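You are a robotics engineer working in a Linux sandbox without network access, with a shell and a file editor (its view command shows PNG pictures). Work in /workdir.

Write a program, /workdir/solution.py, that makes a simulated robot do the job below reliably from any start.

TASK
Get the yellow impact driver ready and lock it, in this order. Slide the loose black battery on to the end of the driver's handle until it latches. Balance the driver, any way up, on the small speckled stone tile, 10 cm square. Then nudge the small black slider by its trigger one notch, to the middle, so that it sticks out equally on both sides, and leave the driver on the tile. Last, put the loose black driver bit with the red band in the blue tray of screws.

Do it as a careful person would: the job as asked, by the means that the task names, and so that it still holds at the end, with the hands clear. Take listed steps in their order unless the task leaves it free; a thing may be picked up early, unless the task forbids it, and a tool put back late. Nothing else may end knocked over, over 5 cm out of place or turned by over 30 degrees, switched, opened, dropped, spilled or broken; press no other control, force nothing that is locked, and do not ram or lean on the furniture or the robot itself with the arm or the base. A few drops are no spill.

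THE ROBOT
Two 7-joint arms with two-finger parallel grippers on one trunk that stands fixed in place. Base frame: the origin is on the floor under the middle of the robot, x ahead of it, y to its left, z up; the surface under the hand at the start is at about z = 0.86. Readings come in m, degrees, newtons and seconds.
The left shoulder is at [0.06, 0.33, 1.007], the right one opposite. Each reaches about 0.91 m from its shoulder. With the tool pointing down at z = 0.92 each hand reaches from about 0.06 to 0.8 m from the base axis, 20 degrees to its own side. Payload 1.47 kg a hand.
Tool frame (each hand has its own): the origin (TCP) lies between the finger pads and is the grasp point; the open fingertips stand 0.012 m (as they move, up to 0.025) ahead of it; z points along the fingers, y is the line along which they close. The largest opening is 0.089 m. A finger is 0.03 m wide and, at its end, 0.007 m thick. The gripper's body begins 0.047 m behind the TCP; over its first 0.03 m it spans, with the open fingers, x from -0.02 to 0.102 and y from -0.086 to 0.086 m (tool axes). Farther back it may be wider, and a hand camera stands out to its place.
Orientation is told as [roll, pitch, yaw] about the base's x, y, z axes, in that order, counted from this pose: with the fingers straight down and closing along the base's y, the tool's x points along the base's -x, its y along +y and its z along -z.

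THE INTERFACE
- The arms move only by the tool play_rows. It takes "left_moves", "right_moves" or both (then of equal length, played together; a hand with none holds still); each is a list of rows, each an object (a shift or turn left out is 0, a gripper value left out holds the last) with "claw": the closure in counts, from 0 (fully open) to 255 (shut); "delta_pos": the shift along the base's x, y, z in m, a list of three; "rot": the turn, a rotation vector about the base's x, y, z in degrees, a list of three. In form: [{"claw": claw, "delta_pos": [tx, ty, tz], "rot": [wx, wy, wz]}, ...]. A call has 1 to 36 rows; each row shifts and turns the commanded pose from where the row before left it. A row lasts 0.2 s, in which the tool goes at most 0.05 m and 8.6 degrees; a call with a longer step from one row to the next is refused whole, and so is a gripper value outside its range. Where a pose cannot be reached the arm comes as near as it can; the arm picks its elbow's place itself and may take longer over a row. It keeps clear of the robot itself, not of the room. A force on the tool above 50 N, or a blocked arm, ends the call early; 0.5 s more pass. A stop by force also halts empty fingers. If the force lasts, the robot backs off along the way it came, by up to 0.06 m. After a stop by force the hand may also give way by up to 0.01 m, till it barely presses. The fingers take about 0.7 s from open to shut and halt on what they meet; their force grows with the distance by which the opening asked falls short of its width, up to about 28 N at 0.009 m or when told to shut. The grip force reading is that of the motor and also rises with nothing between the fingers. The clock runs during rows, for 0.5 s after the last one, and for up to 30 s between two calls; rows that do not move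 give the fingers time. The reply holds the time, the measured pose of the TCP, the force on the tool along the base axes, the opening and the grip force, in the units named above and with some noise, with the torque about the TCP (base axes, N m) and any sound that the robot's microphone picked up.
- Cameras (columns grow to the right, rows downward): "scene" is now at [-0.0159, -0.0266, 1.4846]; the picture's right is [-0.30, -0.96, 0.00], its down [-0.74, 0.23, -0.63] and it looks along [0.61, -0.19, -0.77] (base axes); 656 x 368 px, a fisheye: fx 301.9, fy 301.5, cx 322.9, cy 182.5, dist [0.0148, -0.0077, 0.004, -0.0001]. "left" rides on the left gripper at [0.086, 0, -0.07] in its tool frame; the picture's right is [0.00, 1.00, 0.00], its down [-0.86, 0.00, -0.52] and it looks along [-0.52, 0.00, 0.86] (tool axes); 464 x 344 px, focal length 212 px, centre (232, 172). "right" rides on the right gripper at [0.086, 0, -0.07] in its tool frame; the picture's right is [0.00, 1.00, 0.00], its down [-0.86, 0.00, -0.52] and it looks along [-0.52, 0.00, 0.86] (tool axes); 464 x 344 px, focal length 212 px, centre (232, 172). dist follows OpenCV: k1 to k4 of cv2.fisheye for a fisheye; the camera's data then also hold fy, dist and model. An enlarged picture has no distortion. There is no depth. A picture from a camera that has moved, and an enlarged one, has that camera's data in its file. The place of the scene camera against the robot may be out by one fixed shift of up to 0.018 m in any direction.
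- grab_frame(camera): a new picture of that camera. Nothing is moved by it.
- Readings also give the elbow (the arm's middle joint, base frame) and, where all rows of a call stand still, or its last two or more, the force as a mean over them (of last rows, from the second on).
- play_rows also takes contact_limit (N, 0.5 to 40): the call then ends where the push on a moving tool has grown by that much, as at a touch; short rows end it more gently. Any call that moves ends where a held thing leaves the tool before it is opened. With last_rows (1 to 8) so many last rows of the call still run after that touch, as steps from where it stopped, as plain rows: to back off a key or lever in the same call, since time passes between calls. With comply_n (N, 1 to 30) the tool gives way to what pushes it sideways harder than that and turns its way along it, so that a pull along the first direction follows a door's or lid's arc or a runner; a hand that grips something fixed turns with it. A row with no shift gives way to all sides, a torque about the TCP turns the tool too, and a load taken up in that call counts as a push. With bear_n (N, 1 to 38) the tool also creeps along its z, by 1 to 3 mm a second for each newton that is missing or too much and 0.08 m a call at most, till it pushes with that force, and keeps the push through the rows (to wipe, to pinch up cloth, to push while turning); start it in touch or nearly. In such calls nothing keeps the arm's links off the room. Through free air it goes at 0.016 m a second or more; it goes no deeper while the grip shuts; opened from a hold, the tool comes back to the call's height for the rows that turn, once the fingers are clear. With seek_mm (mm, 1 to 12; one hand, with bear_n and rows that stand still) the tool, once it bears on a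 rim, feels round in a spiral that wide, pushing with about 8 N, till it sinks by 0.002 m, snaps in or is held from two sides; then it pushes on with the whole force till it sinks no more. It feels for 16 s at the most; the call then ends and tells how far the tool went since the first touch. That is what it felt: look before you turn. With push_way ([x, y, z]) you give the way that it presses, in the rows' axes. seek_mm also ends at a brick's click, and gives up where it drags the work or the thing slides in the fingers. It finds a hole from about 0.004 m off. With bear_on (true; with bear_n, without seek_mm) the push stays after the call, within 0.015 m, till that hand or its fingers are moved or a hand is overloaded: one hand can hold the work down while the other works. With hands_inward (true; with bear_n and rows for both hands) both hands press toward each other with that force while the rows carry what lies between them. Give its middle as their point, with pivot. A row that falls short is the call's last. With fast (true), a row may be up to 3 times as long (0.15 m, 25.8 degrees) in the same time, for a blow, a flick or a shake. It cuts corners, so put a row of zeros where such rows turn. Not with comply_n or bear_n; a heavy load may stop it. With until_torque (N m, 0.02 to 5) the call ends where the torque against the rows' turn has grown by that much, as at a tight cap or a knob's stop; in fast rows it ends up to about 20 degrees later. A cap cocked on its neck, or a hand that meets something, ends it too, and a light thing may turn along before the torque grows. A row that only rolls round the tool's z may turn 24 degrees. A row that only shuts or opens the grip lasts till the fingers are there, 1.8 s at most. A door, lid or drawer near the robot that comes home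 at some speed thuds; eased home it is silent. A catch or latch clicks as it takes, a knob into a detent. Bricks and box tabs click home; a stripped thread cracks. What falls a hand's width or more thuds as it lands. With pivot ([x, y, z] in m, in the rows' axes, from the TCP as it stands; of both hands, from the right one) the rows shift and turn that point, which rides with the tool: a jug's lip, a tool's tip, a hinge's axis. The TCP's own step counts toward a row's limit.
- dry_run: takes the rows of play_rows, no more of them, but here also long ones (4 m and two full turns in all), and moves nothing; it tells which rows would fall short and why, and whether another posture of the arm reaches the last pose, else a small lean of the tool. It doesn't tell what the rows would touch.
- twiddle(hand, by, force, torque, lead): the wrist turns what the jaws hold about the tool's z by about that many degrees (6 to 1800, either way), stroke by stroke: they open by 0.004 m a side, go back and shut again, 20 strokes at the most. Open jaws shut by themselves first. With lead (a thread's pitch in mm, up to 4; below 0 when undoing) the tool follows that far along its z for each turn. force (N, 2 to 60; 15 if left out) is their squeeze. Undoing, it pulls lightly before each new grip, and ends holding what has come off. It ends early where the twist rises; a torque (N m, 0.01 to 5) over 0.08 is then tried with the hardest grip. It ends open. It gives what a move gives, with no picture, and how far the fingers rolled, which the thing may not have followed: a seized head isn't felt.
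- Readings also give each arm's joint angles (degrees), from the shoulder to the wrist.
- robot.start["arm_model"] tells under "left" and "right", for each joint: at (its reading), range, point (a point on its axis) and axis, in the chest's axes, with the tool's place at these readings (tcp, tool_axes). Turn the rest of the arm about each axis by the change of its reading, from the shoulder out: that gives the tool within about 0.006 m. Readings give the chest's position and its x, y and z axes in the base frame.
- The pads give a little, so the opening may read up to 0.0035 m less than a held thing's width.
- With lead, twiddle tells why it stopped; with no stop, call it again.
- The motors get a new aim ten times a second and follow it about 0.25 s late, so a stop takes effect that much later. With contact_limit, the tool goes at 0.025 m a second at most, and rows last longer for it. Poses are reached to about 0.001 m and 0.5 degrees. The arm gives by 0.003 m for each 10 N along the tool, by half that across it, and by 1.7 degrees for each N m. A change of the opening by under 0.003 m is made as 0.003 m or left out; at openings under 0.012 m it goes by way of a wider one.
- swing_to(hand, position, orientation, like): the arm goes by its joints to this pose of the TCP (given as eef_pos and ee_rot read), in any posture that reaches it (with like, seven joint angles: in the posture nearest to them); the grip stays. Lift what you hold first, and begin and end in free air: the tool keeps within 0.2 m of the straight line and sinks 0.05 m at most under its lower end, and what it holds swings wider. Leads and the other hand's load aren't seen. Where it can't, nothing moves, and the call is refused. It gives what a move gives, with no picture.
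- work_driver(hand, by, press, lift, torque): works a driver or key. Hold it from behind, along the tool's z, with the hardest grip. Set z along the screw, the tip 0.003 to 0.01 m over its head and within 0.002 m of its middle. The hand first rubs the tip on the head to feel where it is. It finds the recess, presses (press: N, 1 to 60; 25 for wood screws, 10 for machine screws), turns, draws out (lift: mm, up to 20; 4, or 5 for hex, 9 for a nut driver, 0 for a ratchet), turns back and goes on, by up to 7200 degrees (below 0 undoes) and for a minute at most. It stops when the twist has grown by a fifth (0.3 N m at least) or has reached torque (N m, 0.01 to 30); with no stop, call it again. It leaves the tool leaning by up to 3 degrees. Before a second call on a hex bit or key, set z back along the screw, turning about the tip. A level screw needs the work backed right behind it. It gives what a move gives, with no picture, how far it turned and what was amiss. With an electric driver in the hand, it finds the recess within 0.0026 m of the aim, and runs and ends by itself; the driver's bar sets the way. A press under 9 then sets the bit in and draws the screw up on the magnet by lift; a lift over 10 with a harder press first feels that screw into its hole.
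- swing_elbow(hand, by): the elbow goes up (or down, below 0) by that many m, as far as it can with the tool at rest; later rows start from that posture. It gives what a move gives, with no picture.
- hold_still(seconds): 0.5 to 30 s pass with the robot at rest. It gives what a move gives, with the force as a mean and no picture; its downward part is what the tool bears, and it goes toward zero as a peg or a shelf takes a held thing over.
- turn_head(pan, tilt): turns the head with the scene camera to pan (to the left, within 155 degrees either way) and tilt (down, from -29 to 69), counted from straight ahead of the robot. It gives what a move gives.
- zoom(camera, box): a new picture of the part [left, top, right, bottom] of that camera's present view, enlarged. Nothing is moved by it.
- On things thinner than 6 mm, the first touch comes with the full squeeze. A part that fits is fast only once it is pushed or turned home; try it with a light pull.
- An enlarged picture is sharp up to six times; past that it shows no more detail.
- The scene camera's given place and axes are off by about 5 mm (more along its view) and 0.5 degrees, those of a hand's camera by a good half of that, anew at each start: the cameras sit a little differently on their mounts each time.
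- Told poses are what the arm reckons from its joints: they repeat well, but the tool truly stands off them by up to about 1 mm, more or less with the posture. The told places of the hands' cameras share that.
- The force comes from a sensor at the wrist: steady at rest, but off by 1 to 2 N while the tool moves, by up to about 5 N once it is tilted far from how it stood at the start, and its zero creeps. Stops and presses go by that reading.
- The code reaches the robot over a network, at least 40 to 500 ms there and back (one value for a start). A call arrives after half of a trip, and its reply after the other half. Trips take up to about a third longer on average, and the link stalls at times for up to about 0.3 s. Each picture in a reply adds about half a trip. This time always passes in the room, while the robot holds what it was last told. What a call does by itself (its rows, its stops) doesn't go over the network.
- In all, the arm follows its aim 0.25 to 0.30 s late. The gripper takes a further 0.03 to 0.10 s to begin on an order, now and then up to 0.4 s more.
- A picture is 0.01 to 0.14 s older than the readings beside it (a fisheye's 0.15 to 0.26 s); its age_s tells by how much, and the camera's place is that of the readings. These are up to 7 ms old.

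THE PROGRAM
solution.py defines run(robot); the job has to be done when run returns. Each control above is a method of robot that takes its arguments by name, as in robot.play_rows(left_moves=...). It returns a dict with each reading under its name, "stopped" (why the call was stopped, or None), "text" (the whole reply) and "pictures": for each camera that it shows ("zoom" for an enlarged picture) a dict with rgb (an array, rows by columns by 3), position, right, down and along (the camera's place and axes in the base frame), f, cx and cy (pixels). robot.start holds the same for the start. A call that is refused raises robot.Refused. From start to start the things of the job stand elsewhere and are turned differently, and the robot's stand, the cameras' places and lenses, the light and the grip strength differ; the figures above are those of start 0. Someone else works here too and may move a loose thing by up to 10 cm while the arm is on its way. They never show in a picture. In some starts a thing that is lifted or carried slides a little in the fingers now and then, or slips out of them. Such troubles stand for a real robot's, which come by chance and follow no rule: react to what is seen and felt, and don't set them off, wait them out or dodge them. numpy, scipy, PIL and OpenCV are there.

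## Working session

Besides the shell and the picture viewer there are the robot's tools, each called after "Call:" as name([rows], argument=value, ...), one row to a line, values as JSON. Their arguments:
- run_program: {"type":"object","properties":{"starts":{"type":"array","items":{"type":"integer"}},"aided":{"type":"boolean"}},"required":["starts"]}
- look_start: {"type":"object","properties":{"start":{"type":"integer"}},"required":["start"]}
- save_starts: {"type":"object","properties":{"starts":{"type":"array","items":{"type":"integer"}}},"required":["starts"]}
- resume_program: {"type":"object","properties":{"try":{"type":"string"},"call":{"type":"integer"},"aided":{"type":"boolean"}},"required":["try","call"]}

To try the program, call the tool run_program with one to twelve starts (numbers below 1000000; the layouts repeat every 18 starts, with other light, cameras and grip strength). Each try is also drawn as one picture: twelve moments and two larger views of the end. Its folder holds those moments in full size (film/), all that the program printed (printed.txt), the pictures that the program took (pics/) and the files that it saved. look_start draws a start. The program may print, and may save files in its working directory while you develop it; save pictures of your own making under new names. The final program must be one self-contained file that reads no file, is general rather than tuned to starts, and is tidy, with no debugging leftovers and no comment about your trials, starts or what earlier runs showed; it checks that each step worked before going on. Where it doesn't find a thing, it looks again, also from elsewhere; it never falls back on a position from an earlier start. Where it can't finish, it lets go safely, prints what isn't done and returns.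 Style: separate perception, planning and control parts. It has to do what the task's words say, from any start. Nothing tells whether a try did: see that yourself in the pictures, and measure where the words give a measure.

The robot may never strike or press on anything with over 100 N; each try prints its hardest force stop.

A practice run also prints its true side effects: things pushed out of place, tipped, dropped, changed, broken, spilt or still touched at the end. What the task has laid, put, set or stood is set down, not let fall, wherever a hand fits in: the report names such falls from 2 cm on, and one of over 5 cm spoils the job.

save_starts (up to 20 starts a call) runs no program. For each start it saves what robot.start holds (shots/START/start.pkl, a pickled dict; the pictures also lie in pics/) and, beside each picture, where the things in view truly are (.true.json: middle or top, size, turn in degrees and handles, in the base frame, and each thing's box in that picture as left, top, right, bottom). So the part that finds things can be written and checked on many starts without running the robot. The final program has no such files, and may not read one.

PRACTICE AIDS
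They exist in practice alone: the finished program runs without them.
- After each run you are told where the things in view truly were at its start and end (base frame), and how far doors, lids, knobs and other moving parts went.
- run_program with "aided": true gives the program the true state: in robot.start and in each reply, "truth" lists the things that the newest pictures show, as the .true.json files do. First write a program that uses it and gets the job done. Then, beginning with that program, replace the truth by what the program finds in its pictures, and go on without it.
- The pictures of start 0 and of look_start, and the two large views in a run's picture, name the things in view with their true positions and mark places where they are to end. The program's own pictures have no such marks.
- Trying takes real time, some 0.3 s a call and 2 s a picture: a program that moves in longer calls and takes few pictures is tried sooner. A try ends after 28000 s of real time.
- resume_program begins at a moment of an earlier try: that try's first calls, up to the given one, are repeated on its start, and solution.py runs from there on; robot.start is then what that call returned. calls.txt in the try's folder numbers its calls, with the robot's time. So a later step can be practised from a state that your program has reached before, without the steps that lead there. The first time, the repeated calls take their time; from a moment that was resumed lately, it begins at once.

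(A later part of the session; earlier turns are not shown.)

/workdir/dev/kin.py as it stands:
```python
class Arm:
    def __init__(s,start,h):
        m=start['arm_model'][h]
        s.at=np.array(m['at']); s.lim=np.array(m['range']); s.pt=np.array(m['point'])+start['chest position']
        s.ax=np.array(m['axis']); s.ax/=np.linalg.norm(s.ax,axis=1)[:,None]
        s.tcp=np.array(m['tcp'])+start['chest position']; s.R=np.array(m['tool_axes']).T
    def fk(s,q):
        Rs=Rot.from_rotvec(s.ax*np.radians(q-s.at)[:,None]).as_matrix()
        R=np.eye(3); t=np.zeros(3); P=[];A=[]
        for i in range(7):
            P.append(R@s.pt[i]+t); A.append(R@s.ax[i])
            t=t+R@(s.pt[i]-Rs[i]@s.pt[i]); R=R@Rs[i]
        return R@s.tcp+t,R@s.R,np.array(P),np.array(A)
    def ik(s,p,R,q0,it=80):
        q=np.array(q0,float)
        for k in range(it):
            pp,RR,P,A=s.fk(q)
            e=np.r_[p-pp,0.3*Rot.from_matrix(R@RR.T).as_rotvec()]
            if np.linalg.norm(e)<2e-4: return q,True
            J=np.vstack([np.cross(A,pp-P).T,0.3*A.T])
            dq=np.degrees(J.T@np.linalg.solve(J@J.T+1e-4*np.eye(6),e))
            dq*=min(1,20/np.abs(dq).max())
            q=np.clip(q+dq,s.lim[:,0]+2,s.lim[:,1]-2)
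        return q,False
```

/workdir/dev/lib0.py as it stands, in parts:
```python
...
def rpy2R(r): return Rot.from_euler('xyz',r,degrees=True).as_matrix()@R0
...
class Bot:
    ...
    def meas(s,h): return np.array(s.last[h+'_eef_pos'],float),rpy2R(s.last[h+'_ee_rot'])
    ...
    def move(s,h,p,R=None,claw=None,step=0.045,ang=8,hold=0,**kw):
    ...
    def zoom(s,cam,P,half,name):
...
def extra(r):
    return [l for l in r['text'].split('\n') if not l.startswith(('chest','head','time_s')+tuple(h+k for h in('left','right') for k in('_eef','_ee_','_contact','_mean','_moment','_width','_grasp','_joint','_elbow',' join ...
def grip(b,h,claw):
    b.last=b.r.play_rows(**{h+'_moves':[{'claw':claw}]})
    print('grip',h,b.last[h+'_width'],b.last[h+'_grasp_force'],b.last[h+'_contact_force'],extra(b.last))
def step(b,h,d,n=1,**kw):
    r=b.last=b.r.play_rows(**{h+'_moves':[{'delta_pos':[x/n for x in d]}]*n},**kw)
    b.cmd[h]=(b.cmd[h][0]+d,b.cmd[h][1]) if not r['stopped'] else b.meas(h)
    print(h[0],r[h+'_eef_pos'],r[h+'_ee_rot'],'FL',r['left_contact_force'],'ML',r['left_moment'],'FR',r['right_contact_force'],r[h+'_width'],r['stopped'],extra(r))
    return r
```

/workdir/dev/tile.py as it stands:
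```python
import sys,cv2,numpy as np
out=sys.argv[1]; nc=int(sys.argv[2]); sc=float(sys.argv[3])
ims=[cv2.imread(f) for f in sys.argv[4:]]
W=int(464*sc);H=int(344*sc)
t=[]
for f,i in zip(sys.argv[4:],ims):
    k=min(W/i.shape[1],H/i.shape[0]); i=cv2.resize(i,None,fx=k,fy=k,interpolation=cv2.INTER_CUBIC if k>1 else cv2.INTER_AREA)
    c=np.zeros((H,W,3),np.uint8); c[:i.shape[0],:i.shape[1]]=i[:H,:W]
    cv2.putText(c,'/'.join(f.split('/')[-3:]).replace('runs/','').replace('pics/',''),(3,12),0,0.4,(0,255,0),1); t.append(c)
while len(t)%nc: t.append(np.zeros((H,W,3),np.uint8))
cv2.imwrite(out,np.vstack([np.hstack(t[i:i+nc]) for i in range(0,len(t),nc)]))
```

View /workdir/dev/t.png

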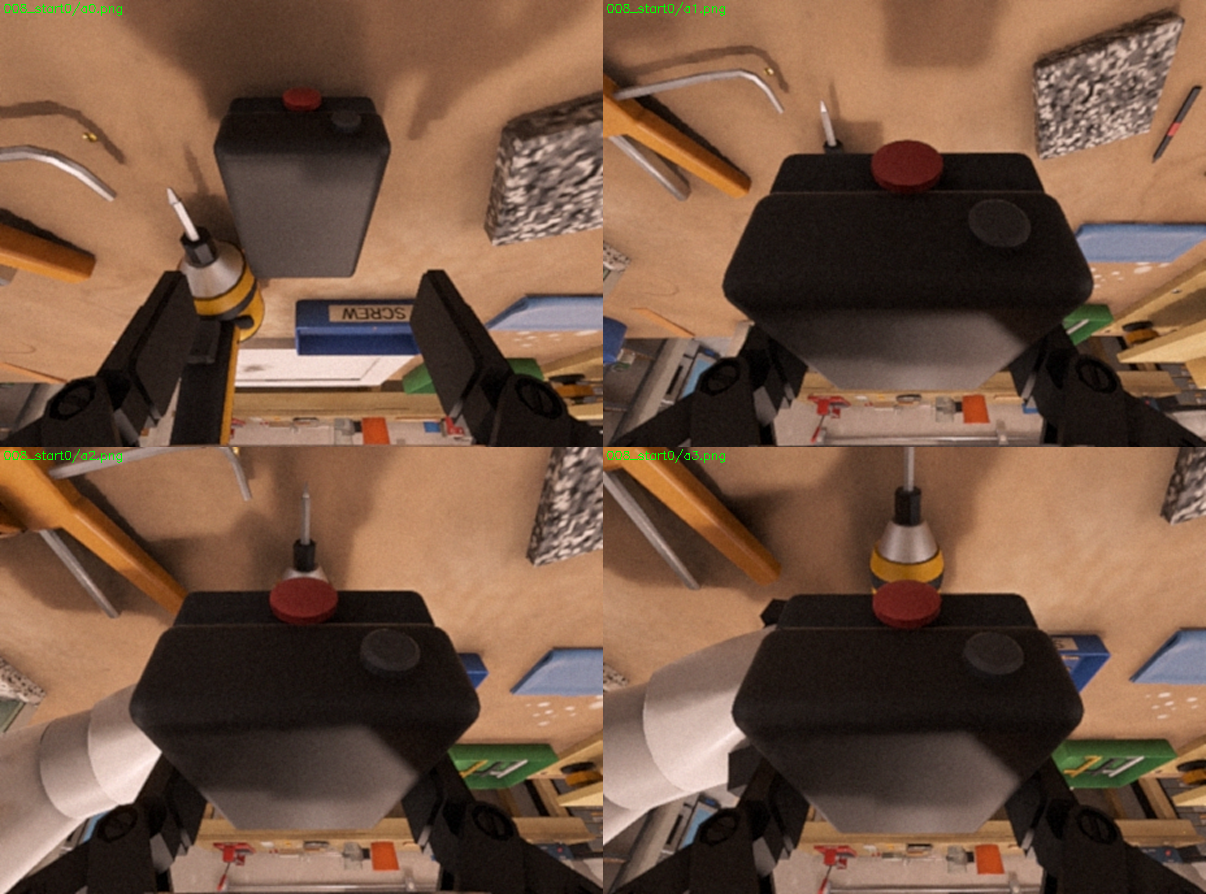

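```bash
cd /workdir; cat > dev/exp_tol.py <<'E'
def tr(b):
    T=b.r.grab_frame(camera='scene')['truth']; o={}
    for t in T:
        if t['name']=='yellow impact driver': o['d']=t
        if t['name']=='yellow impact driver battery': o['b']=t
    print('   rel',np.round(np.array(o['b']['centre'])-o['d']['centre'],4),'yaw',o['b']['yaw'],o['d']['yaw'],'tilt',o['b']['tilt'],o['d']['tilt'],'drv',o['d']['centre'])
    return o
def attempt(b,dy,dyaw,x0=-0.045,press=1,pitch=0,roll=0):
    print('=== attempt',dy,dyaw,x0,press,pitch,roll)
    R=rpy2R([roll,-20+pitch,dyaw-0.7])
    b.move('left',[0.4705+x0,-0.1493+dy,1.078],R)
    r=step(b,'left',[0,0,-0.016],n=4,contact_limit=3)
    b.cmd['left']=(np.array([0.4705+x0,-0.1493+dy,b.meas('left')[0][2]-0.001*press]),R)
    step(b,'left',[0,0,-0.001*press])
    tr(b)
    d=-x0-0.010
    r=step(b,'left',[d,0,0],n=4)
    for i in range(9):
        if extra(r) or r['left_contact_force'][0]<-10: break
        r=step(b,'left',[0.002,0,0])
    tr(b)
    if extra(r): return True
    step(b,'left',[-0.005,0,0.008]); b.cmd['left']=b.meas('left')
    return False
E
cat dev/lib0.py dev/kin.py dev/exp_tol.py > solution.py; cat >> solution.py <<'E'
def run(robot):
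    b=Bot(robot)
    for dy in (0.009,0.007,0.005,0.004,0.003,0.002,0.001):
        if attempt(b,dy,0): break
    step(b,'left',[0.002,0,0]); tr(b)
E
```

```text
(no output)
```

Call:
resume_program(try="008_start0", call=24, aided=true)

```text
start 0: the program ran to its end; ended at 112 s after 94 calls; force stops 0; side effects: top driver is still touched; top driver pack is still touched; picture: runs/009_start0/film.png
truly, at the start (base frame, m): yellow impact driver middle [0.44, -0.15, 0.948], turned 180.0 degrees; black countertop sample middle [0.356, 0.093, 0.87], turned 111.0 degrees; yellow impact driver direction slider middle [0.469, -0.146, 0.918], slid to 0.004 (shut -0.004, open 0.004); driver bit middle [0.388, 0.194, 0.864], turned 13.0 degrees; screw tray middle [0.62, 0.0, 0.877], turned -90.0 degrees; yellow impact driver trigger middle [0.448, -0.15, 0.938], slid to -0.0 (shut 0.0, open 0.008); yellow impact driver battery middle [0.365, -0.08, 0.883], turned -180.0 degrees; caulking gun trigger middle [0.425, -0.354, 0.878], turned to -0.0 degrees (shut 0.0, open 20.0); caulking gun middle [0.413, -0.412, 0.881], turned 10.0 degrees; tack cloth middle [0.368, 0.347, 0.863], its own corners [[0.44, 0.436, 0.864], [0.283, 0.419, 0.863], [0.298, 0.262, 0.863], [0.454, 0.279, 0.864]], 100% lying open; cabinet screw middle [0.591, 0.049, 0.868], turned -88.0 degrees
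truly, at the end (base frame, m): yellow impact driver middle [0.441, -0.149, 0.948], turned 179.0 degrees; black countertop sample middle [0.356, 0.093, 0.87], turned 111.0 degrees; yellow impact driver direction slider middle [0.47, -0.145, 0.918], slid to 0.004 (shut -0.004, open 0.004); driver bit middle [0.388, 0.194, 0.864], turned 13.0 degrees; screw tray middle [0.62, 0.0, 0.877], turned -90.0 degrees; yellow impact driver battery middle [0.471, -0.149, 1.059], turned 179.0 degrees; yellow impact driver trigger middle [0.449, -0.149, 0.938], slid to -0.0 (shut 0.0, open 0.008); yellow impact driver battery gauge button middle [0.412, -0.13, 1.068], slid to -0.0 (shut 0.0, open 0.003); yellow impact driver battery release catch middle [0.412, -0.148, 1.049], slid to -0.0 (shut 0.0, open 0.003); cabinet screw middle [0.592, -0.021, 0.868], turned -85.0 degrees; cabinet screw middle [0.61, -0.02, 0.868], turned -88.0 degrees; caulking gun trigger middle [0.425, -0.354, 0.878], turned to -0.0 degrees (shut 0.0, open 20.0); cabinet screw middle [0.591, 0.049, 0.868], turned -88.0 degrees; cabinet screw middle [0.612, 0.047, 0.868], turned -94.0 degrees; cabinet screw middle [0.632, 0.047, 0.868], turned -96.0 degrees; shipping label middle [0.738, -0.03, 0.88], turned -90.0 degrees
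truly, parts that move: yellow impact driver direction slider slides from -4 (shut) to 4 (open) mm: 4 at the start, 4 to 4 on the way, 4 at the end; yellow impact driver trigger slides from 0 (shut) to 8 (open) mm: -0 at the start, -0 to -0 on the way, -0 at the end; caulking gun trigger turns from 0 (shut) to 20 (open) degrees: -0 at the start, -0 to -0 on the way, -0 at the end; yellow impact driver battery gauge button slides from 0 (shut) to 3 (open) mm: -0 at the start, -0 to -0 on the way, -0 at the end; yellow impact driver battery release catch slides from 0 (shut) to 3 (open) mm: -0 at the start, -0 to -0 on the way, -0 at the end
FR [1.1, -1.9, 1.5] 0.0739 None []
l [0.4764, -0.1457, 1.0727] [0.0, -19.9, -0.9] FL [-1.3, 0.1, -0.2] ML [-0.11, 0.0, -0.05] FR [2.9, -1.0, 1.0] 0.0739 None []
l [0.4781, -0.1462, 1.0726] [0.0, -20.0, -0.9] FL [-1.1, -0.6, -0.5] ML [-0.11, 0.15, 0.0] FR [1.2, -1.3, 2.0] 0.0739 None []
   rel [0.037 0.003 0.111] yaw 179.0 179.0 tilt 0 0 drv [0.441, -0.149, 0.948]
l [0.4738, -0.1458, 1.079] [0.3, -19.9, -0.9] FL [0.3, -0.3, -4.7] ML [0.05, 0.0, 0.01] FR [-0.3, -1.0, 2.0] 0.0739 None []
=== attempt 0.002 0 -0.045 1 0 0
move left [ 0.4255 -0.1473  1.078 ] [ -0.  -20.   -0.7] err 0.0014 0.2 F [0.5, 0.1, -4.0] M [-0.01, 0.05, -0.02] w 0.0739 t 101.7 None []
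l [0.4257, -0.1472, 1.0725] [-0.1, -20.3, -0.8] FL [0.4, 0.1, -2.5] ML [-0.03, -0.02, 0.0] FR [0.7, -1.1, 1.5] 0.0739 stopped in row 4 (left hand): the force on the tool changed by as much as was asked; the commanded pose now lies on the row's line, as far along as the tool got ["stopped in row 4 (left hand): the force on the tool changed by as much as was asked; the commanded pose now lies on the row's line, as far along as the tool got"]
l [0.4252, -0.1471, 1.0726] [0.0, -20.1, -0.8] FL [0.3, 0.1, -0.8] ML [0.02, -0.03, 0.02] FR [0.8, -1.1, 2.0] 0.0739 None []
   rel [-0.015  0.002  0.111] yaw 179.0 179.0 tilt 0 0 drv [0.441, -0.149, 0.948]
l [0.4602, -0.1467, 1.0726] [0.0, -20.0, -0.7] FL [0.1, 0.0, -0.4] ML [0.02, -0.06, 0.01] FR [1.2, -0.9, 1.9] 0.0739 None []
l [0.4609, -0.1474, 1.0728] [0.1, -19.9, -0.8] FL [-1.8, 0.6, 0.2] ML [0.1, -0.14, 0.05] FR [2.3, -1.6, 1.4] 0.0739 None []
l [0.4632, -0.1474, 1.0727] [0.0, -19.9, -0.8] FL [-1.1, 0.0, -0.6] ML [0.02, -0.05, -0.01] FR [3.6, -0.5, 1.4] 0.0739 None []
l [0.4651, -0.1478, 1.0725] [0.0, -19.9, -0.8] FL [-0.7, -0.5, -0.5] ML [-0.13, 0.01, -0.07] FR [2.5, -1.1, 1.9] 0.0739 None []
l [0.4673, -0.1474, 1.0726] [0.0, -20.0, -0.8] FL [-1.2, -0.2, -0.9] ML [-0.01, -0.08, -0.01] FR [2.7, -0.7, 2.4] 0.0739 None []
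l [0.4696, -0.147, 1.0726] [-0.1, -20.0, -0.8] FL [-1.1, -0.3, -0.4] ML [0.11, -0.03, 0.05] FR [3.0, -0.1, 1.7] 0.0739 None []
l [0.4711, -0.1484, 1.0727] [0.0, -20.0, -0.8] FL [-1.4, -0.8, -0.5] ML [0.05, -0.03, -0.02] FR [2.5, -0.9, 2.7] 0.0739 None ['heard: snap']
   rel [0.03  0.001 0.111] yaw 179.0 179.0 tilt 0 0 drv [0.441, -0.149, 0.948]
l [0.4708, -0.1491, 1.0731] [-0.2, -20.0, -0.8] FL [-3.4, -2.0, -1.1] ML [-0.13, -0.24, 0.05] FR [2.6, -0.5, 2.3] 0.0739 None []
   rel [0.03  0.    0.111] yaw 179.0 179.0 tilt 0 0 drv [0.441, -0.149, 0.948]
```

```bash
cd /workdir; R=runs/009_start0; cat $R/printed.txt | cut -c1-200 | grep -v '^a[0-9]'
```

```text
=== attempt 0.009 0 -0.045 1 0 0
move left [ 0.4255 -0.1403  1.078 ] [ -0.  -20.   -0.7] err 0.0005 0.2 F [0.0, -0.2, -4.8] M [0.03, -0.02, 0.02] w 0.0739 t 32.1 None []
l [0.4264, -0.1404, 1.0706] [0.0, -20.0, -0.6] FL [0.1, 0.0, -2.8] ML [0.03, -0.04, 0.01] FR [0.6, -1.4, 1.9] 0.0739 stopped in row 4 (left hand): the force on the tool changed by as much as was asked
l [0.4257, -0.1401, 1.0704] [0.0, -20.0, -0.6] FL [0.0, 0.4, -1.7] ML [0.03, -0.04, 0.01] FR [0.8, -1.2, 2.1] 0.0739 None []
   rel [-0.015  0.009  0.111] yaw 179.0 179.0 tilt 1 0 drv [0.441, -0.149, 0.948]
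l [0.4595, -0.1404, 1.0711] [0.0, -19.7, -0.5] FL [-1.8, -0.3, 0.0] ML [-0.01, 0.03, 0.0] FR [0.8, -1.4, 2.8] 0.0739 None []
l [0.4615, -0.1403, 1.0711] [0.0, -19.7, -0.6] FL [-2.0, -0.1, 0.2] ML [0.04, 0.13, -0.01] FR [1.4, -1.1, 2.4] 0.0739 None []
l [0.4636, -0.1398, 1.0712] [0.0, -19.7, -0.6] FL [-1.5, 0.3, 0.0] ML [0.01, 0.16, -0.02] FR [1.3, -1.6, 2.2] 0.0739 None []
l [0.4658, -0.1404, 1.071] [0.0, -19.7, -0.6] FL [-1.6, 0.5, -0.1] ML [-0.03, 0.1, -0.03] FR [1.2, -1.5, 2.6] 0.0739 None []
l [0.4673, -0.1404, 1.0713] [0.0, -19.7, -0.6] FL [-1.6, -0.6, -0.2] ML [0.01, 0.15, 0.02] FR [1.6, -1.2, 2.3] 0.0739 None []
l [0.4697, -0.1401, 1.0714] [0.0, -19.7, -0.6] FL [-2.1, 0.3, -0.1] ML [0.02, 0.12, -0.03] FR [1.6, -1.5, 2.4] 0.0739 None []
l [0.4712, -0.1404, 1.0713] [0.0, -19.6, -0.6] FL [-2.3, 0.5, 0.5] ML [0.05, 0.13, -0.01] FR [1.6, -1.3, 2.4] 0.0739 None []
l [0.4731, -0.1401, 1.0713] [0.0, -19.6, -0.6] FL [-1.9, 0.4, 0.4] ML [0.04, 0.2, -0.01] FR [1.5, -1.5, 2.5] 0.0739 None []
l [0.4752, -0.1405, 1.071] [-0.1, -19.6, -0.6] FL [-1.9, -0.9, -0.3] ML [0.04, 0.14, 0.04] FR [1.4, -1.3, 2.9] 0.0739 None []
l [0.4781, -0.1397, 1.0711] [0.0, -19.6, -0.5] FL [-1.7, -0.1, -0.7] ML [0.03, 0.15, 0.01] FR [1.6, -1.3, 2.7] 0.0739 None []
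   rel [0.038 0.009 0.111] yaw 179.0 179.0 tilt 1 0 drv [0.441, -0.149, 0.948]
l [0.4732, -0.1401, 1.0766] [0.0, -19.9, -0.6] FL [0.3, -0.2, -4.4] ML [0.03, 0.03, 0.0] FR [0.4, -1.3, 2.8] 0.0739 None []
=== attempt 0.007 0 -0.045 1 0 0
move left [ 0.4255 -0.1423  1.078 ] [ -0.  -20.   -0.7] err 0.0011 0.2 F [0.3, 0.0, -4.2] M [0.0, 0.03, -0.01] w 0.0739 t 46.1 None []
l [0.4252, -0.1427, 1.0724] [-0.1, -20.2, -0.6] FL [0.3, -0.5, -2.5] ML [0.04, -0.07, 0.0] FR [0.6, -1.3, 2.3] 0.0739 stopped in row 4 (left hand): the force on the tool changed by as much as was aske
l [0.4252, -0.1427, 1.0724] [-0.1, -20.2, -0.6] FL [-0.5, 0.1, -1.2] ML [0.07, -0.07, 0.03] FR [0.9, -1.1, 2.1] 0.0739 None []
   rel [-0.015  0.006  0.11 ] yaw 179.0 179.0 tilt 2 0 drv [0.441, -0.149, 0.948]
l [0.4597, -0.1426, 1.0734] [-0.1, -19.9, -0.6] FL [-1.4, -0.5, 1.9] ML [0.13, 0.16, 0.04] FR [1.2, -1.3, 2.4] 0.0739 None []
l [0.4605, -0.1425, 1.0734] [-0.1, -19.8, -0.6] FL [-3.1, -0.3, 2.3] ML [0.12, 0.2, 0.05] FR [1.7, -1.5, 2.4] 0.0739 None []
l [0.4625, -0.1424, 1.0736] [-0.1, -19.8, -0.6] FL [-3.0, 0.1, 1.9] ML [0.13, 0.19, 0.04] FR [1.8, -1.6, 2.4] 0.0739 None []
l [0.4648, -0.1425, 1.0734] [-0.1, -19.8, -0.6] FL [-3.3, 0.6, 2.4] ML [0.08, 0.18, 0.03] FR [2.1, -1.1, 2.3] 0.0739 None []
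l [0.4666, -0.1425, 1.0733] [-0.1, -19.7, -0.7] FL [-2.9, 0.1, 3.0] ML [0.08, 0.3, 0.04] FR [2.3, -1.2, 2.3] 0.0739 None []
l [0.4685, -0.1424, 1.0732] [-0.1, -19.6, -0.7] FL [-3.3, 0.5, 2.9] ML [0.03, 0.24, -0.01] FR [2.1, -1.4, 2.4] 0.0739 None []
l [0.4707, -0.1427, 1.0731] [-0.1, -19.6, -0.7] FL [-2.6, -0.1, 1.9] ML [-0.11, 0.2, -0.05] FR [1.6, -1.5, 2.4] 0.0739 None []
l [0.4731, -0.1426, 1.0732] [-0.1, -19.7, -0.6] FL [-2.1, -1.1, 2.3] ML [0.06, 0.24, 0.01] FR [1.8, -1.3, 2.5] 0.0739 None []
l [0.4759, -0.1423, 1.0732] [-0.1, -19.7, -0.6] FL [-2.2, -0.2, 0.5] ML [-0.02, 0.21, 0.01] FR [2.3, -1.3, 2.2] 0.0739 None []
l [0.4774, -0.1425, 1.0731] [-0.1, -19.7, -0.6] FL [-2.1, 0.9, 0.4] ML [0.02, 0.18, -0.03] FR [1.8, -1.6, 2.7] 0.0739 None []
   rel [0.037 0.006 0.111] yaw 179.0 179.0 tilt 0 0 drv [0.441, -0.149, 0.948]
l [0.4733, -0.1423, 1.0785] [0.0, -20.1, -0.7] FL [0.2, -0.2, -4.3] ML [0.02, 0.02, 0.01] FR [0.3, -1.3, 3.2] 0.0739 None []
=== attempt 0.005 0 -0.045 1 0 0
move left [ 0.4255 -0.1443  1.078 ] [ -0.  -20.   -0.7] err 0.0005 0.2 F [0.0, -0.3, -4.3] M [0.05, -0.01, 0.02] w 0.0739 t 60.2 None []
l [0.4257, -0.1448, 1.0725] [-0.1, -20.2, -0.6] FL [0.4, -0.7, -2.4] ML [0.09, -0.06, 0.02] FR [0.9, -0.9, 2.1] 0.0739 stopped in row 4 (left hand): the force on the tool changed by as much as was ask
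l [0.425, -0.1445, 1.0725] [-0.1, -20.3, -0.6] FL [0.8, -0.4, -1.1] ML [0.07, -0.08, 0.02] FR [0.6, -1.2, 2.3] 0.0739 None []
   rel [-0.015  0.005  0.111] yaw 179.0 179.0 tilt 1 0 drv [0.441, -0.149, 0.948]
l [0.4592, -0.1443, 1.0731] [-0.1, -19.9, -0.6] FL [-1.5, 0.0, 0.0] ML [0.06, 0.15, 0.04] FR [1.4, -1.0, 1.9] 0.0739 None []
l [0.4615, -0.1448, 1.0731] [-0.1, -19.9, -0.6] FL [-1.8, 0.8, 0.2] ML [0.03, 0.13, 0.0] FR [1.7, -1.3, 1.9] 0.0739 None []
l [0.4636, -0.1445, 1.0731] [-0.1, -19.9, -0.6] FL [-1.2, -0.2, -0.4] ML [-0.05, 0.12, -0.01] FR [1.4, -1.4, 2.3] 0.0739 None []
l [0.4654, -0.1441, 1.0729] [-0.1, -19.8, -0.6] FL [-2.3, 0.0, 0.6] ML [0.06, 0.15, 0.02] FR [2.2, -1.7, 1.8] 0.0739 None []
l [0.4674, -0.1447, 1.0729] [-0.1, -19.8, -0.6] FL [-1.8, 0.4, 0.0] ML [-0.01, 0.15, -0.02] FR [1.9, -1.2, 1.9] 0.0739 None []
l [0.4695, -0.1443, 1.0729] [-0.1, -19.8, -0.6] FL [-1.8, -0.6, 0.0] ML [-0.01, 0.15, 0.02] FR [1.8, -1.3, 2.3] 0.0739 None []
l [0.4724, -0.1443, 1.0728] [-0.1, -19.8, -0.6] FL [-1.4, -0.5, -0.3] ML [0.04, 0.13, 0.02] FR [1.9, -1.3, 2.3] 0.0739 None []
l [0.4739, -0.1445, 1.073] [-0.1, -19.8, -0.6] FL [-1.7, 0.7, 0.0] ML [0.08, 0.18, 0.0] FR [2.2, -1.0, 1.9] 0.0739 None []
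l [0.4756, -0.1443, 1.0729] [-0.1, -19.8, -0.6] FL [-2.0, -0.3, 0.0] ML [-0.02, 0.17, 0.01] FR [1.8, -1.1, 2.3] 0.0739 None []
l [0.4778, -0.1445, 1.0729] [-0.1, -19.7, -0.6] FL [-1.9, 0.2, 0.0] ML [0.06, 0.19, 0.0] FR [1.8, -1.2, 2.6] 0.0739 None []
   rel [0.037 0.005 0.111] yaw 179.0 179.0 tilt 0 0 drv [0.441, -0.149, 0.948]
l [0.4732, -0.1448, 1.0791] [-0.1, -20.1, -0.6] FL [-0.1, -0.1, -5.1] ML [0.02, -0.05, 0.0] FR [0.4, -1.3, 3.1] 0.0739 None []
=== attempt 0.004 0 -0.045 1 0 0
move left [ 0.4255 -0.1453  1.078 ] [ -0.  -20.   -0.7] err 0.0012 0.1 F [0.0, 0.1, -4.3] M [0.01, -0.01, 0.0] w 0.0739 t 74.0 None []
l [0.4254, -0.1449, 1.0723] [-0.1, -20.2, -0.6] FL [0.2, 0.0, -2.6] ML [-0.03, -0.06, -0.01] FR [0.8, -1.3, 1.8] 0.0739 stopped in row 4 (left hand): the force on the tool changed by as much as was as
l [0.4254, -0.1449, 1.0723] [-0.1, -20.2, -0.6] FL [-0.3, 0.4, -1.1] ML [0.08, -0.02, 0.02] FR [1.1, -1.0, 1.5] 0.0739 None []
   rel [-0.015  0.004  0.111] yaw 179.0 179.0 tilt 1 0 drv [0.441, -0.149, 0.948]
l [0.46, -0.1442, 1.0729] [-0.1, -19.9, -0.6] FL [-1.0, 0.2, 0.0] ML [0.04, 0.09, 0.03] FR [1.1, -0.9, 2.1] 0.0739 None []
l [0.4617, -0.145, 1.0728] [-0.1, -19.9, -0.6] FL [-1.8, 0.7, -0.2] ML [0.01, 0.1, -0.01] FR [1.6, -1.4, 1.8] 0.0739 None []
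l [0.4632, -0.1447, 1.0727] [-0.1, -19.9, -0.6] FL [-1.9, -0.6, 0.0] ML [0.04, 0.11, 0.02] FR [1.1, -1.6, 2.6] 0.0739 None []
l [0.4653, -0.145, 1.0728] [-0.2, -19.8, -0.6] FL [-1.7, -1.1, 0.0] ML [0.01, 0.12, 0.02] FR [1.7, -1.0, 2.2] 0.0739 None []
l [0.4674, -0.1442, 1.0728] [-0.1, -19.8, -0.6] FL [-1.4, -0.1, -0.1] ML [0.05, 0.2, 0.0] FR [1.8, -1.3, 1.8] 0.0739 None []
l [0.4694, -0.1449, 1.0726] [-0.1, -19.8, -0.6] FL [-1.3, 0.5, -0.4] ML [0.03, 0.15, 0.0] FR [1.5, -1.4, 2.4] 0.0739 None []
l [0.4712, -0.1448, 1.0727] [-0.1, -19.8, -0.6] FL [-1.8, -0.1, -0.3] ML [0.11, 0.1, 0.04] FR [1.6, -1.1, 1.8] 0.0739 None []
l [0.4735, -0.1447, 1.0728] [-0.1, -19.8, -0.6] FL [-1.5, -0.2, -0.1] ML [0.09, 0.17, 0.04] FR [1.8, -1.3, 2.4] 0.0739 None []
l [0.4755, -0.1447, 1.0727] [-0.1, -19.8, -0.7] FL [-2.0, 0.6, 0.0] ML [-0.02, 0.16, -0.05] FR [1.8, -1.4, 2.0] 0.0739 None []
l [0.4776, -0.1445, 1.0727] [-0.2, -19.8, -0.6] FL [-1.6, -0.3, -0.1] ML [0.02, 0.12, 0.0] FR [1.9, -1.0, 2.0] 0.0739 None []
   rel [0.037 0.004 0.111] yaw 179.0 179.0 tilt 0 0 drv [0.441, -0.149, 0.948]
l [0.4731, -0.1452, 1.079] [-0.1, -20.1, -0.6] FL [0.5, -0.7, -4.8] ML [0.09, 0.02, 0.02] FR [0.7, -1.1, 2.5] 0.0739 None []
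=== attempt 0.003 0 -0.045 1 0 0
move left [ 0.4255 -0.1463  1.078 ] [ -0.  -20.   -0.7] err 0.0009 0.4 F [0.5, 0.2, -4.4] M [-0.02, 0.04, 0.0] w 0.0739 t 87.7 None []
l [0.4262, -0.1463, 1.0729] [0.3, -19.9, -0.8] FL [0.4, -0.2, -1.9] ML [-0.01, 0.03, 0.02] FR [0.6, -1.5, 1.6] 0.0739 stopped in row 4 (left hand): the force on the tool changed by as much as was aske
l [0.4257, -0.1461, 1.0728] [0.2, -20.1, -0.8] FL [1.2, -0.4, -1.6] ML [-0.06, -0.06, 0.04] FR [0.4, -1.1, 2.3] 0.0739 None []
   rel [-0.015  0.003  0.111] yaw 179.0 179.0 tilt 0 0 drv [0.441, -0.149, 0.948]
l [0.4605, -0.1453, 1.0727] [0.1, -19.8, -0.9] FL [-0.5, 0.2, -0.2] ML [-0.07, 0.11, -0.01] FR [0.4, -1.2, 1.7] 0.0739 None []
l [0.4619, -0.1459, 1.0727] [0.1, -19.8, -1.0] FL [-1.6, 0.6, 0.2] ML [0.07, 0.14, 0.0] FR [0.6, -1.6, 1.6] 0.0739 None []
l [0.4638, -0.1458, 1.0728] [0.0, -19.8, -0.9] FL [-1.7, -0.2, -0.3] ML [-0.13, 0.09, -0.04] FR [0.3, -1.4, 1.9] 0.0739 None []
l [0.4661, -0.1463, 1.0729] [0.1, -19.8, -0.9] FL [-1.4, -0.2, -0.1] ML [0.1, 0.12, 0.01] FR [1.3, -1.5, 1.5] 0.0739 None []
l [0.4686, -0.146, 1.0726] [0.1, -19.9, -0.9] FL [-1.3, -0.4, -0.1] ML [-0.04, 0.19, 0.0] FR [1.4, -1.9, 1.8] 0.0739 None []
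l [0.4695, -0.1461, 1.0726] [0.1, -19.8, -0.9] FL [-1.8, -0.2, 0.1] ML [-0.09, 0.15, -0.04] FR [1.5, -1.9, 1.4] 0.0739 None []
l [0.4721, -0.1462, 1.0727] [0.1, -19.9, -0.9] FL [-0.4, -0.6, -0.7] ML [-0.07, 0.1, 0.01] FR [0.6, -1.9, 2.2] 0.0739 None []
l [0.4741, -0.146, 1.0726] [0.0, -19.9, -0.9] FL [-1.0, -0.4, -0.7] ML [-0.09, 0.2, -0.03] FR [1.1, -1.9, 1.5] 0.0739 None []
l [0.4764, -0.1457, 1.0727] [0.0, -19.9, -0.9] FL [-1.3, 0.1, -0.2] ML [-0.11, 0.0, -0.05] FR [2.9, -1.0, 1.0] 0.0739 None []
l [0.4781, -0.1462, 1.0726] [0.0, -20.0, -0.9] FL [-1.1, -0.6, -0.5] ML [-0.11, 0.15, 0.0] FR [1.2, -1.3, 2.0] 0.0739 None []
   rel [0.037 0.003 0.111] yaw 179.0 179.0 tilt 0 0 drv [0.441, -0.149, 0.948]
l [0.4738, -0.1458, 1.079] [0.3, -19.9, -0.9] FL [0.3, -0.3, -4.7] ML [0.05, 0.0, 0.01] FR [-0.3, -1.0, 2.0] 0.0739 None []
=== attempt 0.002 0 -0.045 1 0 0
move left [ 0.4255 -0.1473  1.078 ] [ -0.  -20.   -0.7] err 0.0014 0.2 F [0.5, 0.1, -4.0] M [-0.01, 0.05, -0.02] w 0.0739 t 101.7 None []
l [0.4257, -0.1472, 1.0725] [-0.1, -20.3, -0.8] FL [0.4, 0.1, -2.5] ML [-0.03, -0.02, 0.0] FR [0.7, -1.1, 1.5] 0.0739 stopped in row 4 (left hand): the force on the tool changed by as much as was aske
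l [0.4252, -0.1471, 1.0726] [0.0, -20.1, -0.8] FL [0.3, 0.1, -0.8] ML [0.02, -0.03, 0.02] FR [0.8, -1.1, 2.0] 0.0739 None []
   rel [-0.015  0.002  0.111] yaw 179.0 179.0 tilt 0 0 drv [0.441, -0.149, 0.948]
l [0.4602, -0.1467, 1.0726] [0.0, -20.0, -0.7] FL [0.1, 0.0, -0.4] ML [0.02, -0.06, 0.01] FR [1.2, -0.9, 1.9] 0.0739 None []
l [0.4609, -0.1474, 1.0728] [0.1, -19.9, -0.8] FL [-1.8, 0.6, 0.2] ML [0.1, -0.14, 0.05] FR [2.3, -1.6, 1.4] 0.0739 None []
l [0.4632, -0.1474, 1.0727] [0.0, -19.9, -0.8] FL [-1.1, 0.0, -0.6] ML [0.02, -0.05, -0.01] FR [3.6, -0.5, 1.4] 0.0739 None []
l [0.4651, -0.1478, 1.0725] [0.0, -19.9, -0.8] FL [-0.7, -0.5, -0.5] ML [-0.13, 0.01, -0.07] FR [2.5, -1.1, 1.9] 0.0739 None []
l [0.4673, -0.1474, 1.0726] [0.0, -20.0, -0.8] FL [-1.2, -0.2, -0.9] ML [-0.01, -0.08, -0.01] FR [2.7, -0.7, 2.4] 0.0739 None []
l [0.4696, -0.147, 1.0726] [-0.1, -20.0, -0.8] FL [-1.1, -0.3, -0.4] ML [0.11, -0.03, 0.05] FR [3.0, -0.1, 1.7] 0.0739 None []
l [0.4711, -0.1484, 1.0727] [0.0, -20.0, -0.8] FL [-1.4, -0.8, -0.5] ML [0.05, -0.03, -0.02] FR [2.5, -0.9, 2.7] 0.0739 None ['heard: snap']
   rel [0.03  0.001 0.111] yaw 179.0 179.0 tilt 0 0 drv [0.441, -0.149, 0.948]
l [0.4708, -0.1491, 1.0731] [-0.2, -20.0, -0.8] FL [-3.4, -2.0, -1.1] ML [-0.13, -0.24, 0.05] FR [2.6, -0.5, 2.3] 0.0739 None []
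   rel [0.03  0.    0.111] yaw 179.0 179.0 tilt 0 0 drv [0.441, -0.149, 0.948]
```

```bash
cd /workdir; cut -c1-200 runs/004_start0/printed.txt | sed -n 4,22p; tail -3 runs/009_start0/calls.txt
cat dev/lib0.py dev/kin.py dev/exp_tol.py > solution.py; cat >> solution.py <<'E'
def run(robot):
    b=Bot(robot)
    grip(b,'right',0)
    b.move('right',b.cmd['right'][0]-b.cmd['right'][1][:,2]*0.1)
    b.move('right',b.cmd['right'][0]+[0,-0.03,0.1])
    p=b.cmd['left'][0]
    b.move('left',p+[0,0,0.045],step=0.01,hold=3); tr(b)
    b.move('left',[0.356,0.093,p[2]+0.045],step=0.02)
    b.move('left',[0.356,0.093,p[2]+0.045],rpy2R([0,-20,150]),ang=5,hold=3); tr(b)
    r=step(b,'left',[0,0,-0.035],n=7,contact_limit=11); tr(b)
    print(robot.hold_still(seconds=0.5)['left_mean force'])
    grip(b,'left',0)
    u=np.array([np.cos(np.radians(-30)),np.sin(np.radians(-30)),0])
    b.move('left',b.cmd['left'][0]+[0,0,0.04],step=0.01); o=tr(b)
    c=np.array([0.356,0.093,0.938])
    b.zoom('left',c,100,'a0')
    b.move('left',b.cmd['left'][0]+0.06*u,step=0.02)
    b.zoom('left',c,39,'a1')
    b.move('left',c+0.025*u+[0,0,0.19],step=0.02)
    b.move('left',c+0.025*u+[0,0,0.148],step=0.01,contact_limit=4)
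    grip(b,'left',255); tr(b)
    b.zoom('left',c,39,'a2')
    b.zoom('left',c,230,'a3')
    b.zoom('scene',c+[0,0,0.05],80,'a4')
E
```

```text
l [0.3456, -0.15, 1.0771] [-0.1, 0.1, 0.0] FL [0.1, -0.2, -3.9] ML [0.04, 0.06, 0.0] FR [-0.3, -0.6, 1.2] 0.0739 None []
l [0.3559, -0.1497, 1.0772] [-0.1, 0.1, 0.1] FL [0.3, -0.2, -4.5] ML [0.03, 0.1, 0.0] FR [-0.3, -0.6, 1.3] 0.0739 None []
l [0.3655, -0.1495, 1.0771] [-0.1, 0.1, 0.0] FL [0.1, -0.2, -4.0] ML [0.03, 0.07, 0.01] FR [-0.2, -0.6, 1.2] 0.0739 None []
l [0.3758, -0.1502, 1.0772] [-0.1, 0.1, 0.1] FL [-0.3, -0.2, -4.4] ML [0.03, 0.02, 0.01] FR [-0.4, -0.7, 1.3] 0.0739 None []
l [0.3856, -0.15, 1.0777] [-0.1, 0.1, 0.0] FL [-0.1, -0.4, -4.3] ML [0.05, 0.03, 0.01] FR [-0.3, -0.7, 1.3] 0.0739 None []
l [0.3956, -0.1495, 1.0777] [-0.1, 0.1, 0.0] FL [0.4, -0.1, -4.3] ML [0.01, 0.12, 0.01] FR [-0.5, -0.7, 1.3] 0.0739 None []
l [0.4049, -0.1502, 1.0772] [-0.1, 0.1, 0.0] FL [-0.2, 0.1, -4.3] ML [0.0, 0.05, 0.01] FR [-0.5, -0.7, 1.5] 0.0739 None []
l [0.4155, -0.1496, 1.0771] [-0.1, 0.1, 0.0] FL [-0.1, -0.3, -4.1] ML [0.03, 0.05, -0.01] FR [-0.3, -0.7, 1.3] 0.0739 None []
l [0.4259, -0.1496, 1.0774] [-0.1, 0.1, 0.0] FL [0.1, -0.1, -4.4] ML [0.01, 0.06, 0.0] FR [-0.5, -0.8, 1.3] 0.0739 None []
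l [0.4352, -0.15, 1.0774] [-0.1, 0.1, 0.0] FL [-0.1, -0.4, -4.3] ML [0.06, 0.04, 0.01] FR [-0.4, -0.6, 1.5] 0.0739 None []
l [0.4404, -0.1497, 1.0772] [-0.1, 0.1, 0.0] FL [-0.3, 0.2, -4.0] ML [-0.03, 0.03, 0.01] FR [-0.5, -1.0, 1.6] 0.0739 None []
l [0.4455, -0.1502, 1.0779] [-0.1, 0.1, 0.0] FL [0.0, -0.2, -4.2] ML [0.03, 0.06, 0.0] FR [-0.5, -0.7, 1.6] 0.0739 None []
l [0.4504, -0.1499, 1.0778] [-0.1, 0.1, 0.0] FL [-0.2, -0.2, -4.1] ML [0.02, 0.04, 0.01] FR [-0.6, -0.8, 1.9] 0.0739 None []
l [0.4551, -0.1505, 1.0784] [-0.1, 0.0, 0.0] FL [-1.4, -0.3, -3.1] ML [0.07, 0.02, 0.0] FR [1.0, -0.7, 1.6] 0.0739 None []
l [0.457, -0.1507, 1.0782] [0.0, 0.4, -0.2] FL [-7.8, 1.0, -1.7] ML [0.07, 0.13, 0.03] FR [3.1, -1.2, 1.4] 0.0739 None []
l [0.4594, -0.1518, 1.0786] [-0.1, 0.8, -0.4] FL [-11.7, 0.7, -0.7] ML [0.07, 0.27, 0.02] FR [8.1, -1.4, 1.3] 0.0739 None []
   T mpact driver {'centre': [0.442, -0.151, 0.948], 'size': [0.19, 0.061, 0.176], 'yaw': 179.0, 'tilt': 0, 'foot_top_z': [0.86, 1.036]}
   T ction slider {'centre': [0.471, -0.148, 0.918], 'now': 0.004}
   T iver battery {'centre': [0.474, -0.152, 1.061], 'size': [0.114, 0.074, 0.046], 'yaw': 180.0, 'tilt': 1, 'foot_top_z': [1.037, 1.084]}
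116 111.1 s grab_frame
117 112.0 s play_rows
118 112.1 s grab_frame
```

Call:
resume_program(try="009_start0", call=118, aided=true)

```text
start 0: the program ran to its end; ended at 147 s after 29 calls; force stops 0; side effects: none; picture: runs/010_start0/film.png
truly, at the start (base frame, m): yellow impact driver middle [0.44, -0.15, 0.948], turned 180.0 degrees; black countertop sample middle [0.356, 0.093, 0.87], turned 111.0 degrees; yellow impact driver direction slider middle [0.469, -0.146, 0.918], slid to 0.004 (shut -0.004, open 0.004); driver bit middle [0.388, 0.194, 0.864], turned 13.0 degrees; screw tray middle [0.62, 0.0, 0.877], turned -90.0 degrees; yellow impact driver trigger middle [0.448, -0.15, 0.938], slid to -0.0 (shut 0.0, open 0.008); yellow impact driver battery middle [0.365, -0.08, 0.883], turned -180.0 degrees; caulking gun trigger middle [0.425, -0.354, 0.878], turned to -0.0 degrees (shut 0.0, open 20.0); caulking gun middle [0.413, -0.412, 0.881], turned 10.0 degrees; tack cloth middle [0.368, 0.347, 0.863], its own corners [[0.44, 0.436, 0.864], [0.283, 0.419, 0.863], [0.298, 0.262, 0.863], [0.454, 0.279, 0.864]], 100% lying open; cabinet screw middle [0.591, 0.049, 0.868], turned -88.0 degrees
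truly, at the end (base frame, m): yellow impact driver middle [0.441, -0.149, 0.948], turned 180.0 degrees; black countertop sample middle [0.356, 0.093, 0.87], turned 111.0 degrees; driver bit middle [0.388, 0.194, 0.864], turned 13.0 degrees; screw tray middle [0.62, 0.0, 0.877], turned -90.0 degrees; yellow impact driver battery gauge button middle [0.396, 0.041, 0.912], slid to -0.0 (shut 0.0, open 0.003); yellow impact driver battery middle [0.36, 0.091, 0.903], turned -37.0 degrees; yellow impact driver battery release catch middle [0.407, 0.055, 0.893], slid to -0.0 (shut 0.0, open 0.003); yellow impact driver trigger middle [0.449, -0.149, 0.938], slid to -0.0 (shut 0.0, open 0.008); caulking gun trigger middle [0.425, -0.354, 0.878], turned to -0.0 degrees (shut 0.0, open 20.0); cabinet screw middle [0.571, 0.048, 0.868], turned -89.0 degrees; caulking gun middle [0.413, -0.412, 0.881], turned 10.0 degrees; cabinet screw middle [0.591, 0.049, 0.868], turned -88.0 degrees; cabinet screw middle [0.571, -0.02, 0.868], turned -93.0 degrees; cabinet screw middle [0.612, 0.047, 0.868], turned -94.0 degrees; cabinet screw middle [0.592, -0.021, 0.868], turned -85.0 degrees; cabinet screw middle [0.61, -0.02, 0.868], turned -88.0 degrees
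truly, parts that move: yellow impact driver direction slider slides from -4 (shut) to 4 (open) mm: 4 at the start, 4 to 4 on the way, 4 at the end; yellow impact driver trigger slides from 0 (shut) to 8 (open) mm: -0 at the start, -0 to -0 on the way, -0 at the end; caulking gun trigger turns from 0 (shut) to 20 (open) degrees: -0 at the start, -0 to -0 on the way, -0 at the end; yellow impact driver battery gauge button slides from 0 (shut) to 3 (open) mm: -0 at the start, -0 to -0 on the way, -0 at the end; yellow impact driver battery release catch slides from 0 (shut) to 3 (open) mm: -0 at the start, -0 to -0 on the way, -0 at the end
56  0.093  1.1154] [  0. -20. 150.] err 0.0011 0.1 F [0.2, -0.2, -4.2] M [0.02, 0.03, 0.01] w 0.0739 t 131.7 None []
   rel [-0.085  0.242  0.15 ] yaw -30.0 180.0 tilt 2 0 drv [0.441, -0.149, 0.948]
l [0.3563, 0.093, 1.0788] [0.0, -20.1, 150.1] FL [0.0, -0.2, -4.2] ML [0.02, 0.01, 0.0] FR [-0.4, -1.2, 1.2] 0.0739 None []
   rel [-0.085  0.242  0.114] yaw -30.0 180.0 tilt 2 0 drv [0.441, -0.149, 0.948]
[0.07, -0.32, -4.23]
grip left 0.0884 0.1 [0.2, -0.1, 0.2] ['heard: thud']
move left [0.356  0.093  1.1204] [  0. -20. 150.] err 0.0016 0.1 F [-0.2, 0.1, 0.2] M [-0.04, -0.04, 0.0] w 0.0884 t 138.0 None []
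   rel [-0.081  0.24  -0.045] yaw -37.0 180.0 tilt 0 0 drv [0.441, -0.149, 0.948]
a0 (344, 464, 3) {'position': array([0.448, 0.041, 1.155]), 'right': array([-4.991e-01, -8.665e-01,  4.000e-04]), 'down': array([-0.541 ,  0.3119,  0.7811]), 'along': array([-0.677 ,  0.3895, -0.6246]), 'f': 492.2, 'cx': 232.0, 'cy': 399.0, 'age_s': 0.029}
move left [0.408  0.063  1.1204] [  0. -20. 150.] err 0.0017 0.2 F [-0.1, -0.1, 0.1] M [-0.01, 0.0, 0.01] w 0.0884 t 139.9 None []
a1 (344, 464, 3) {'position': array([0.5   , 0.0109, 1.155 ]), 'right': array([-4.994e-01, -8.664e-01,  2.000e-04]), 'down': array([-0.5407,  0.3119,  0.7813]), 'along': array([-0.6769,  0.39  , -0.6242]), 'f': 1262.1, 'cx': 232.0, 'cy': 490.3, 'age_s': 0.026}
move left [0.3777 0.0805 1.128 ] [  0. -20. 150.] err 0.0018 0.2 F [0.0, 0.1, -0.2] M [-0.01, 0.02, 0.0] w 0.0884 t 141.3 None []
move left [0.3777 0.0805 1.086 ] [  0. -20. 150.] err 0.0016 0.2 F [-0.1, -0.1, 0.1] M [0.0, -0.02, 0.01] w 0.0884 t 143.7 None []
grip left 0.0 21.7 [-0.1, 0.0, 0.3] []
   rel [-0.081  0.24  -0.045] yaw -37.0 180.0 tilt 0 0 drv [0.441, -0.149, 0.948]
a2 (344, 464, 3) {'position': array([0.4696, 0.0285, 1.1206]), 'right': array([-4.988e-01, -8.667e-01,  5.000e-04]), 'down': array([-0.541 ,  0.3118,  0.7811]), 'along': array([-0.6771,  0.3894, -0.6245]), 'f': 1262.1, 'cx': 232.0, 'cy': 531.9, 'age_s': 0.036}
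a3 (344, 464, 3) {'position': array([0.4696, 0.0285, 1.1206]), 'right': array([-4.988e-01, -8.667e-01,  4.000e-04]), 'down': array([-0.5411,  0.3117,  0.781 ]), 'along': array([-0.6771,  0.3894, -0.6245]), 'f': 214.0, 'cx': 232.0, 'cy': 173.5, 'age_s': 0.023}
a4 (656, 656, 3) {'position': array([-0.0159, -0.0266,  1.4846]), 'right': array([-0.2954, -0.9554,  0.    ]), 'down': array([-0.7386,  0.2283, -0.6343]), 'along': array([ 0.606 , -0.1874, -0.7731]), 'f': 1018.2, 'cx': 760.5, 'cy': 197.5, 'age_s': 0.224}
```

```bash
cd /workdir; R=runs/010_start0; cat $R/printed.txt | cut -c1-200 | grep -v '^a[0-9]'; tail -2 $R/calls.txt; python3 dev/tile.py dev/t.png 3 1.1 $R/a?.png
```

```text
grip right 0.0889 0.1 [-0.3, -1.3, 1.3] []
move right [ 0.4844 -0.2434  1.0136] [ 13.4 -69.2  77.2] err 0.0010 1.0 F [-0.5, -1.1, 1.3] M [-0.13, -0.02, -0.04] w 0.0889 t 116.1 None []
move right [ 0.4844 -0.2734  1.1136] [ 13.4 -69.2  77.2] err 0.0003 1.0 F [-0.2, -1.2, 1.3] M [-0.11, -0.02, 0.0] w 0.0889 t 117.4 None []
move left [ 0.4741 -0.147   1.1154] [ -0.1 -20.   -0.7] err 0.0016 0.1 F [0.1, -0.2, -4.5] M [0.02, -0.02, 0.0] w 0.0739 t 119.6 None []
   rel [0.034 0.002 0.154] yaw 179.0 180.0 tilt 0 0 drv [0.441, -0.149, 0.948]
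move left [0.356  0.093  1.1154] [ -0.1 -20.   -0.7] err 0.0017 0.1 F [0.2, -0.1, -4.3] M [0.02, 0.0, 0.01] w 0.0739 t 123.4 None []
move left [0.356  0.093  1.1154] [  0. -20. 150.] err 0.0011 0.1 F [0.2, -0.2, -4.2] M [0.02, 0.03, 0.01] w 0.0739 t 131.7 None []
   rel [-0.085  0.242  0.15 ] yaw -30.0 180.0 tilt 2 0 drv [0.441, -0.149, 0.948]
l [0.3563, 0.093, 1.0788] [0.0, -20.1, 150.1] FL [0.0, -0.2, -4.2] ML [0.02, 0.01, 0.0] FR [-0.4, -1.2, 1.2] 0.0739 None []
   rel [-0.085  0.242  0.114] yaw -30.0 180.0 tilt 2 0 drv [0.441, -0.149, 0.948]
[0.07, -0.32, -4.23]
grip left 0.0884 0.1 [0.2, -0.1, 0.2] ['heard: thud']
move left [0.356  0.093  1.1204] [  0. -20. 150.] err 0.0016 0.1 F [-0.2, 0.1, 0.2] M [-0.04, -0.04, 0.0] w 0.0884 t 138.0 None []
   rel [-0.081  0.24  -0.045] yaw -37.0 180.0 tilt 0 0 drv [0.441, -0.149, 0.948]
move left [0.408  0.063  1.1204] [  0. -20. 150.] err 0.0017 0.2 F [-0.1, -0.1, 0.1] M [-0.01, 0.0, 0.01] w 0.0884 t 139.9 None []
move left [0.3777 0.0805 1.128 ] [  0. -20. 150.] err 0.0018 0.2 F [0.0, 0.1, -0.2] M [-0.01, 0.02, 0.0] w 0.0884 t 141.3 None []
move left [0.3777 0.0805 1.086 ] [  0. -20. 150.] err 0.0016 0.2 F [-0.1, -0.1, 0.1] M [0.0, -0.02, 0.01] w 0.0884 t 143.7 None []
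grip left 0.0 21.7 [-0.1, 0.0, 0.3] []
   rel [-0.081  0.24  -0.045] yaw -37.0 180.0 tilt 0 0 drv [0.441, -0.149, 0.948]
146 146.3 s grab_frame
147 146.5 s zoom
```

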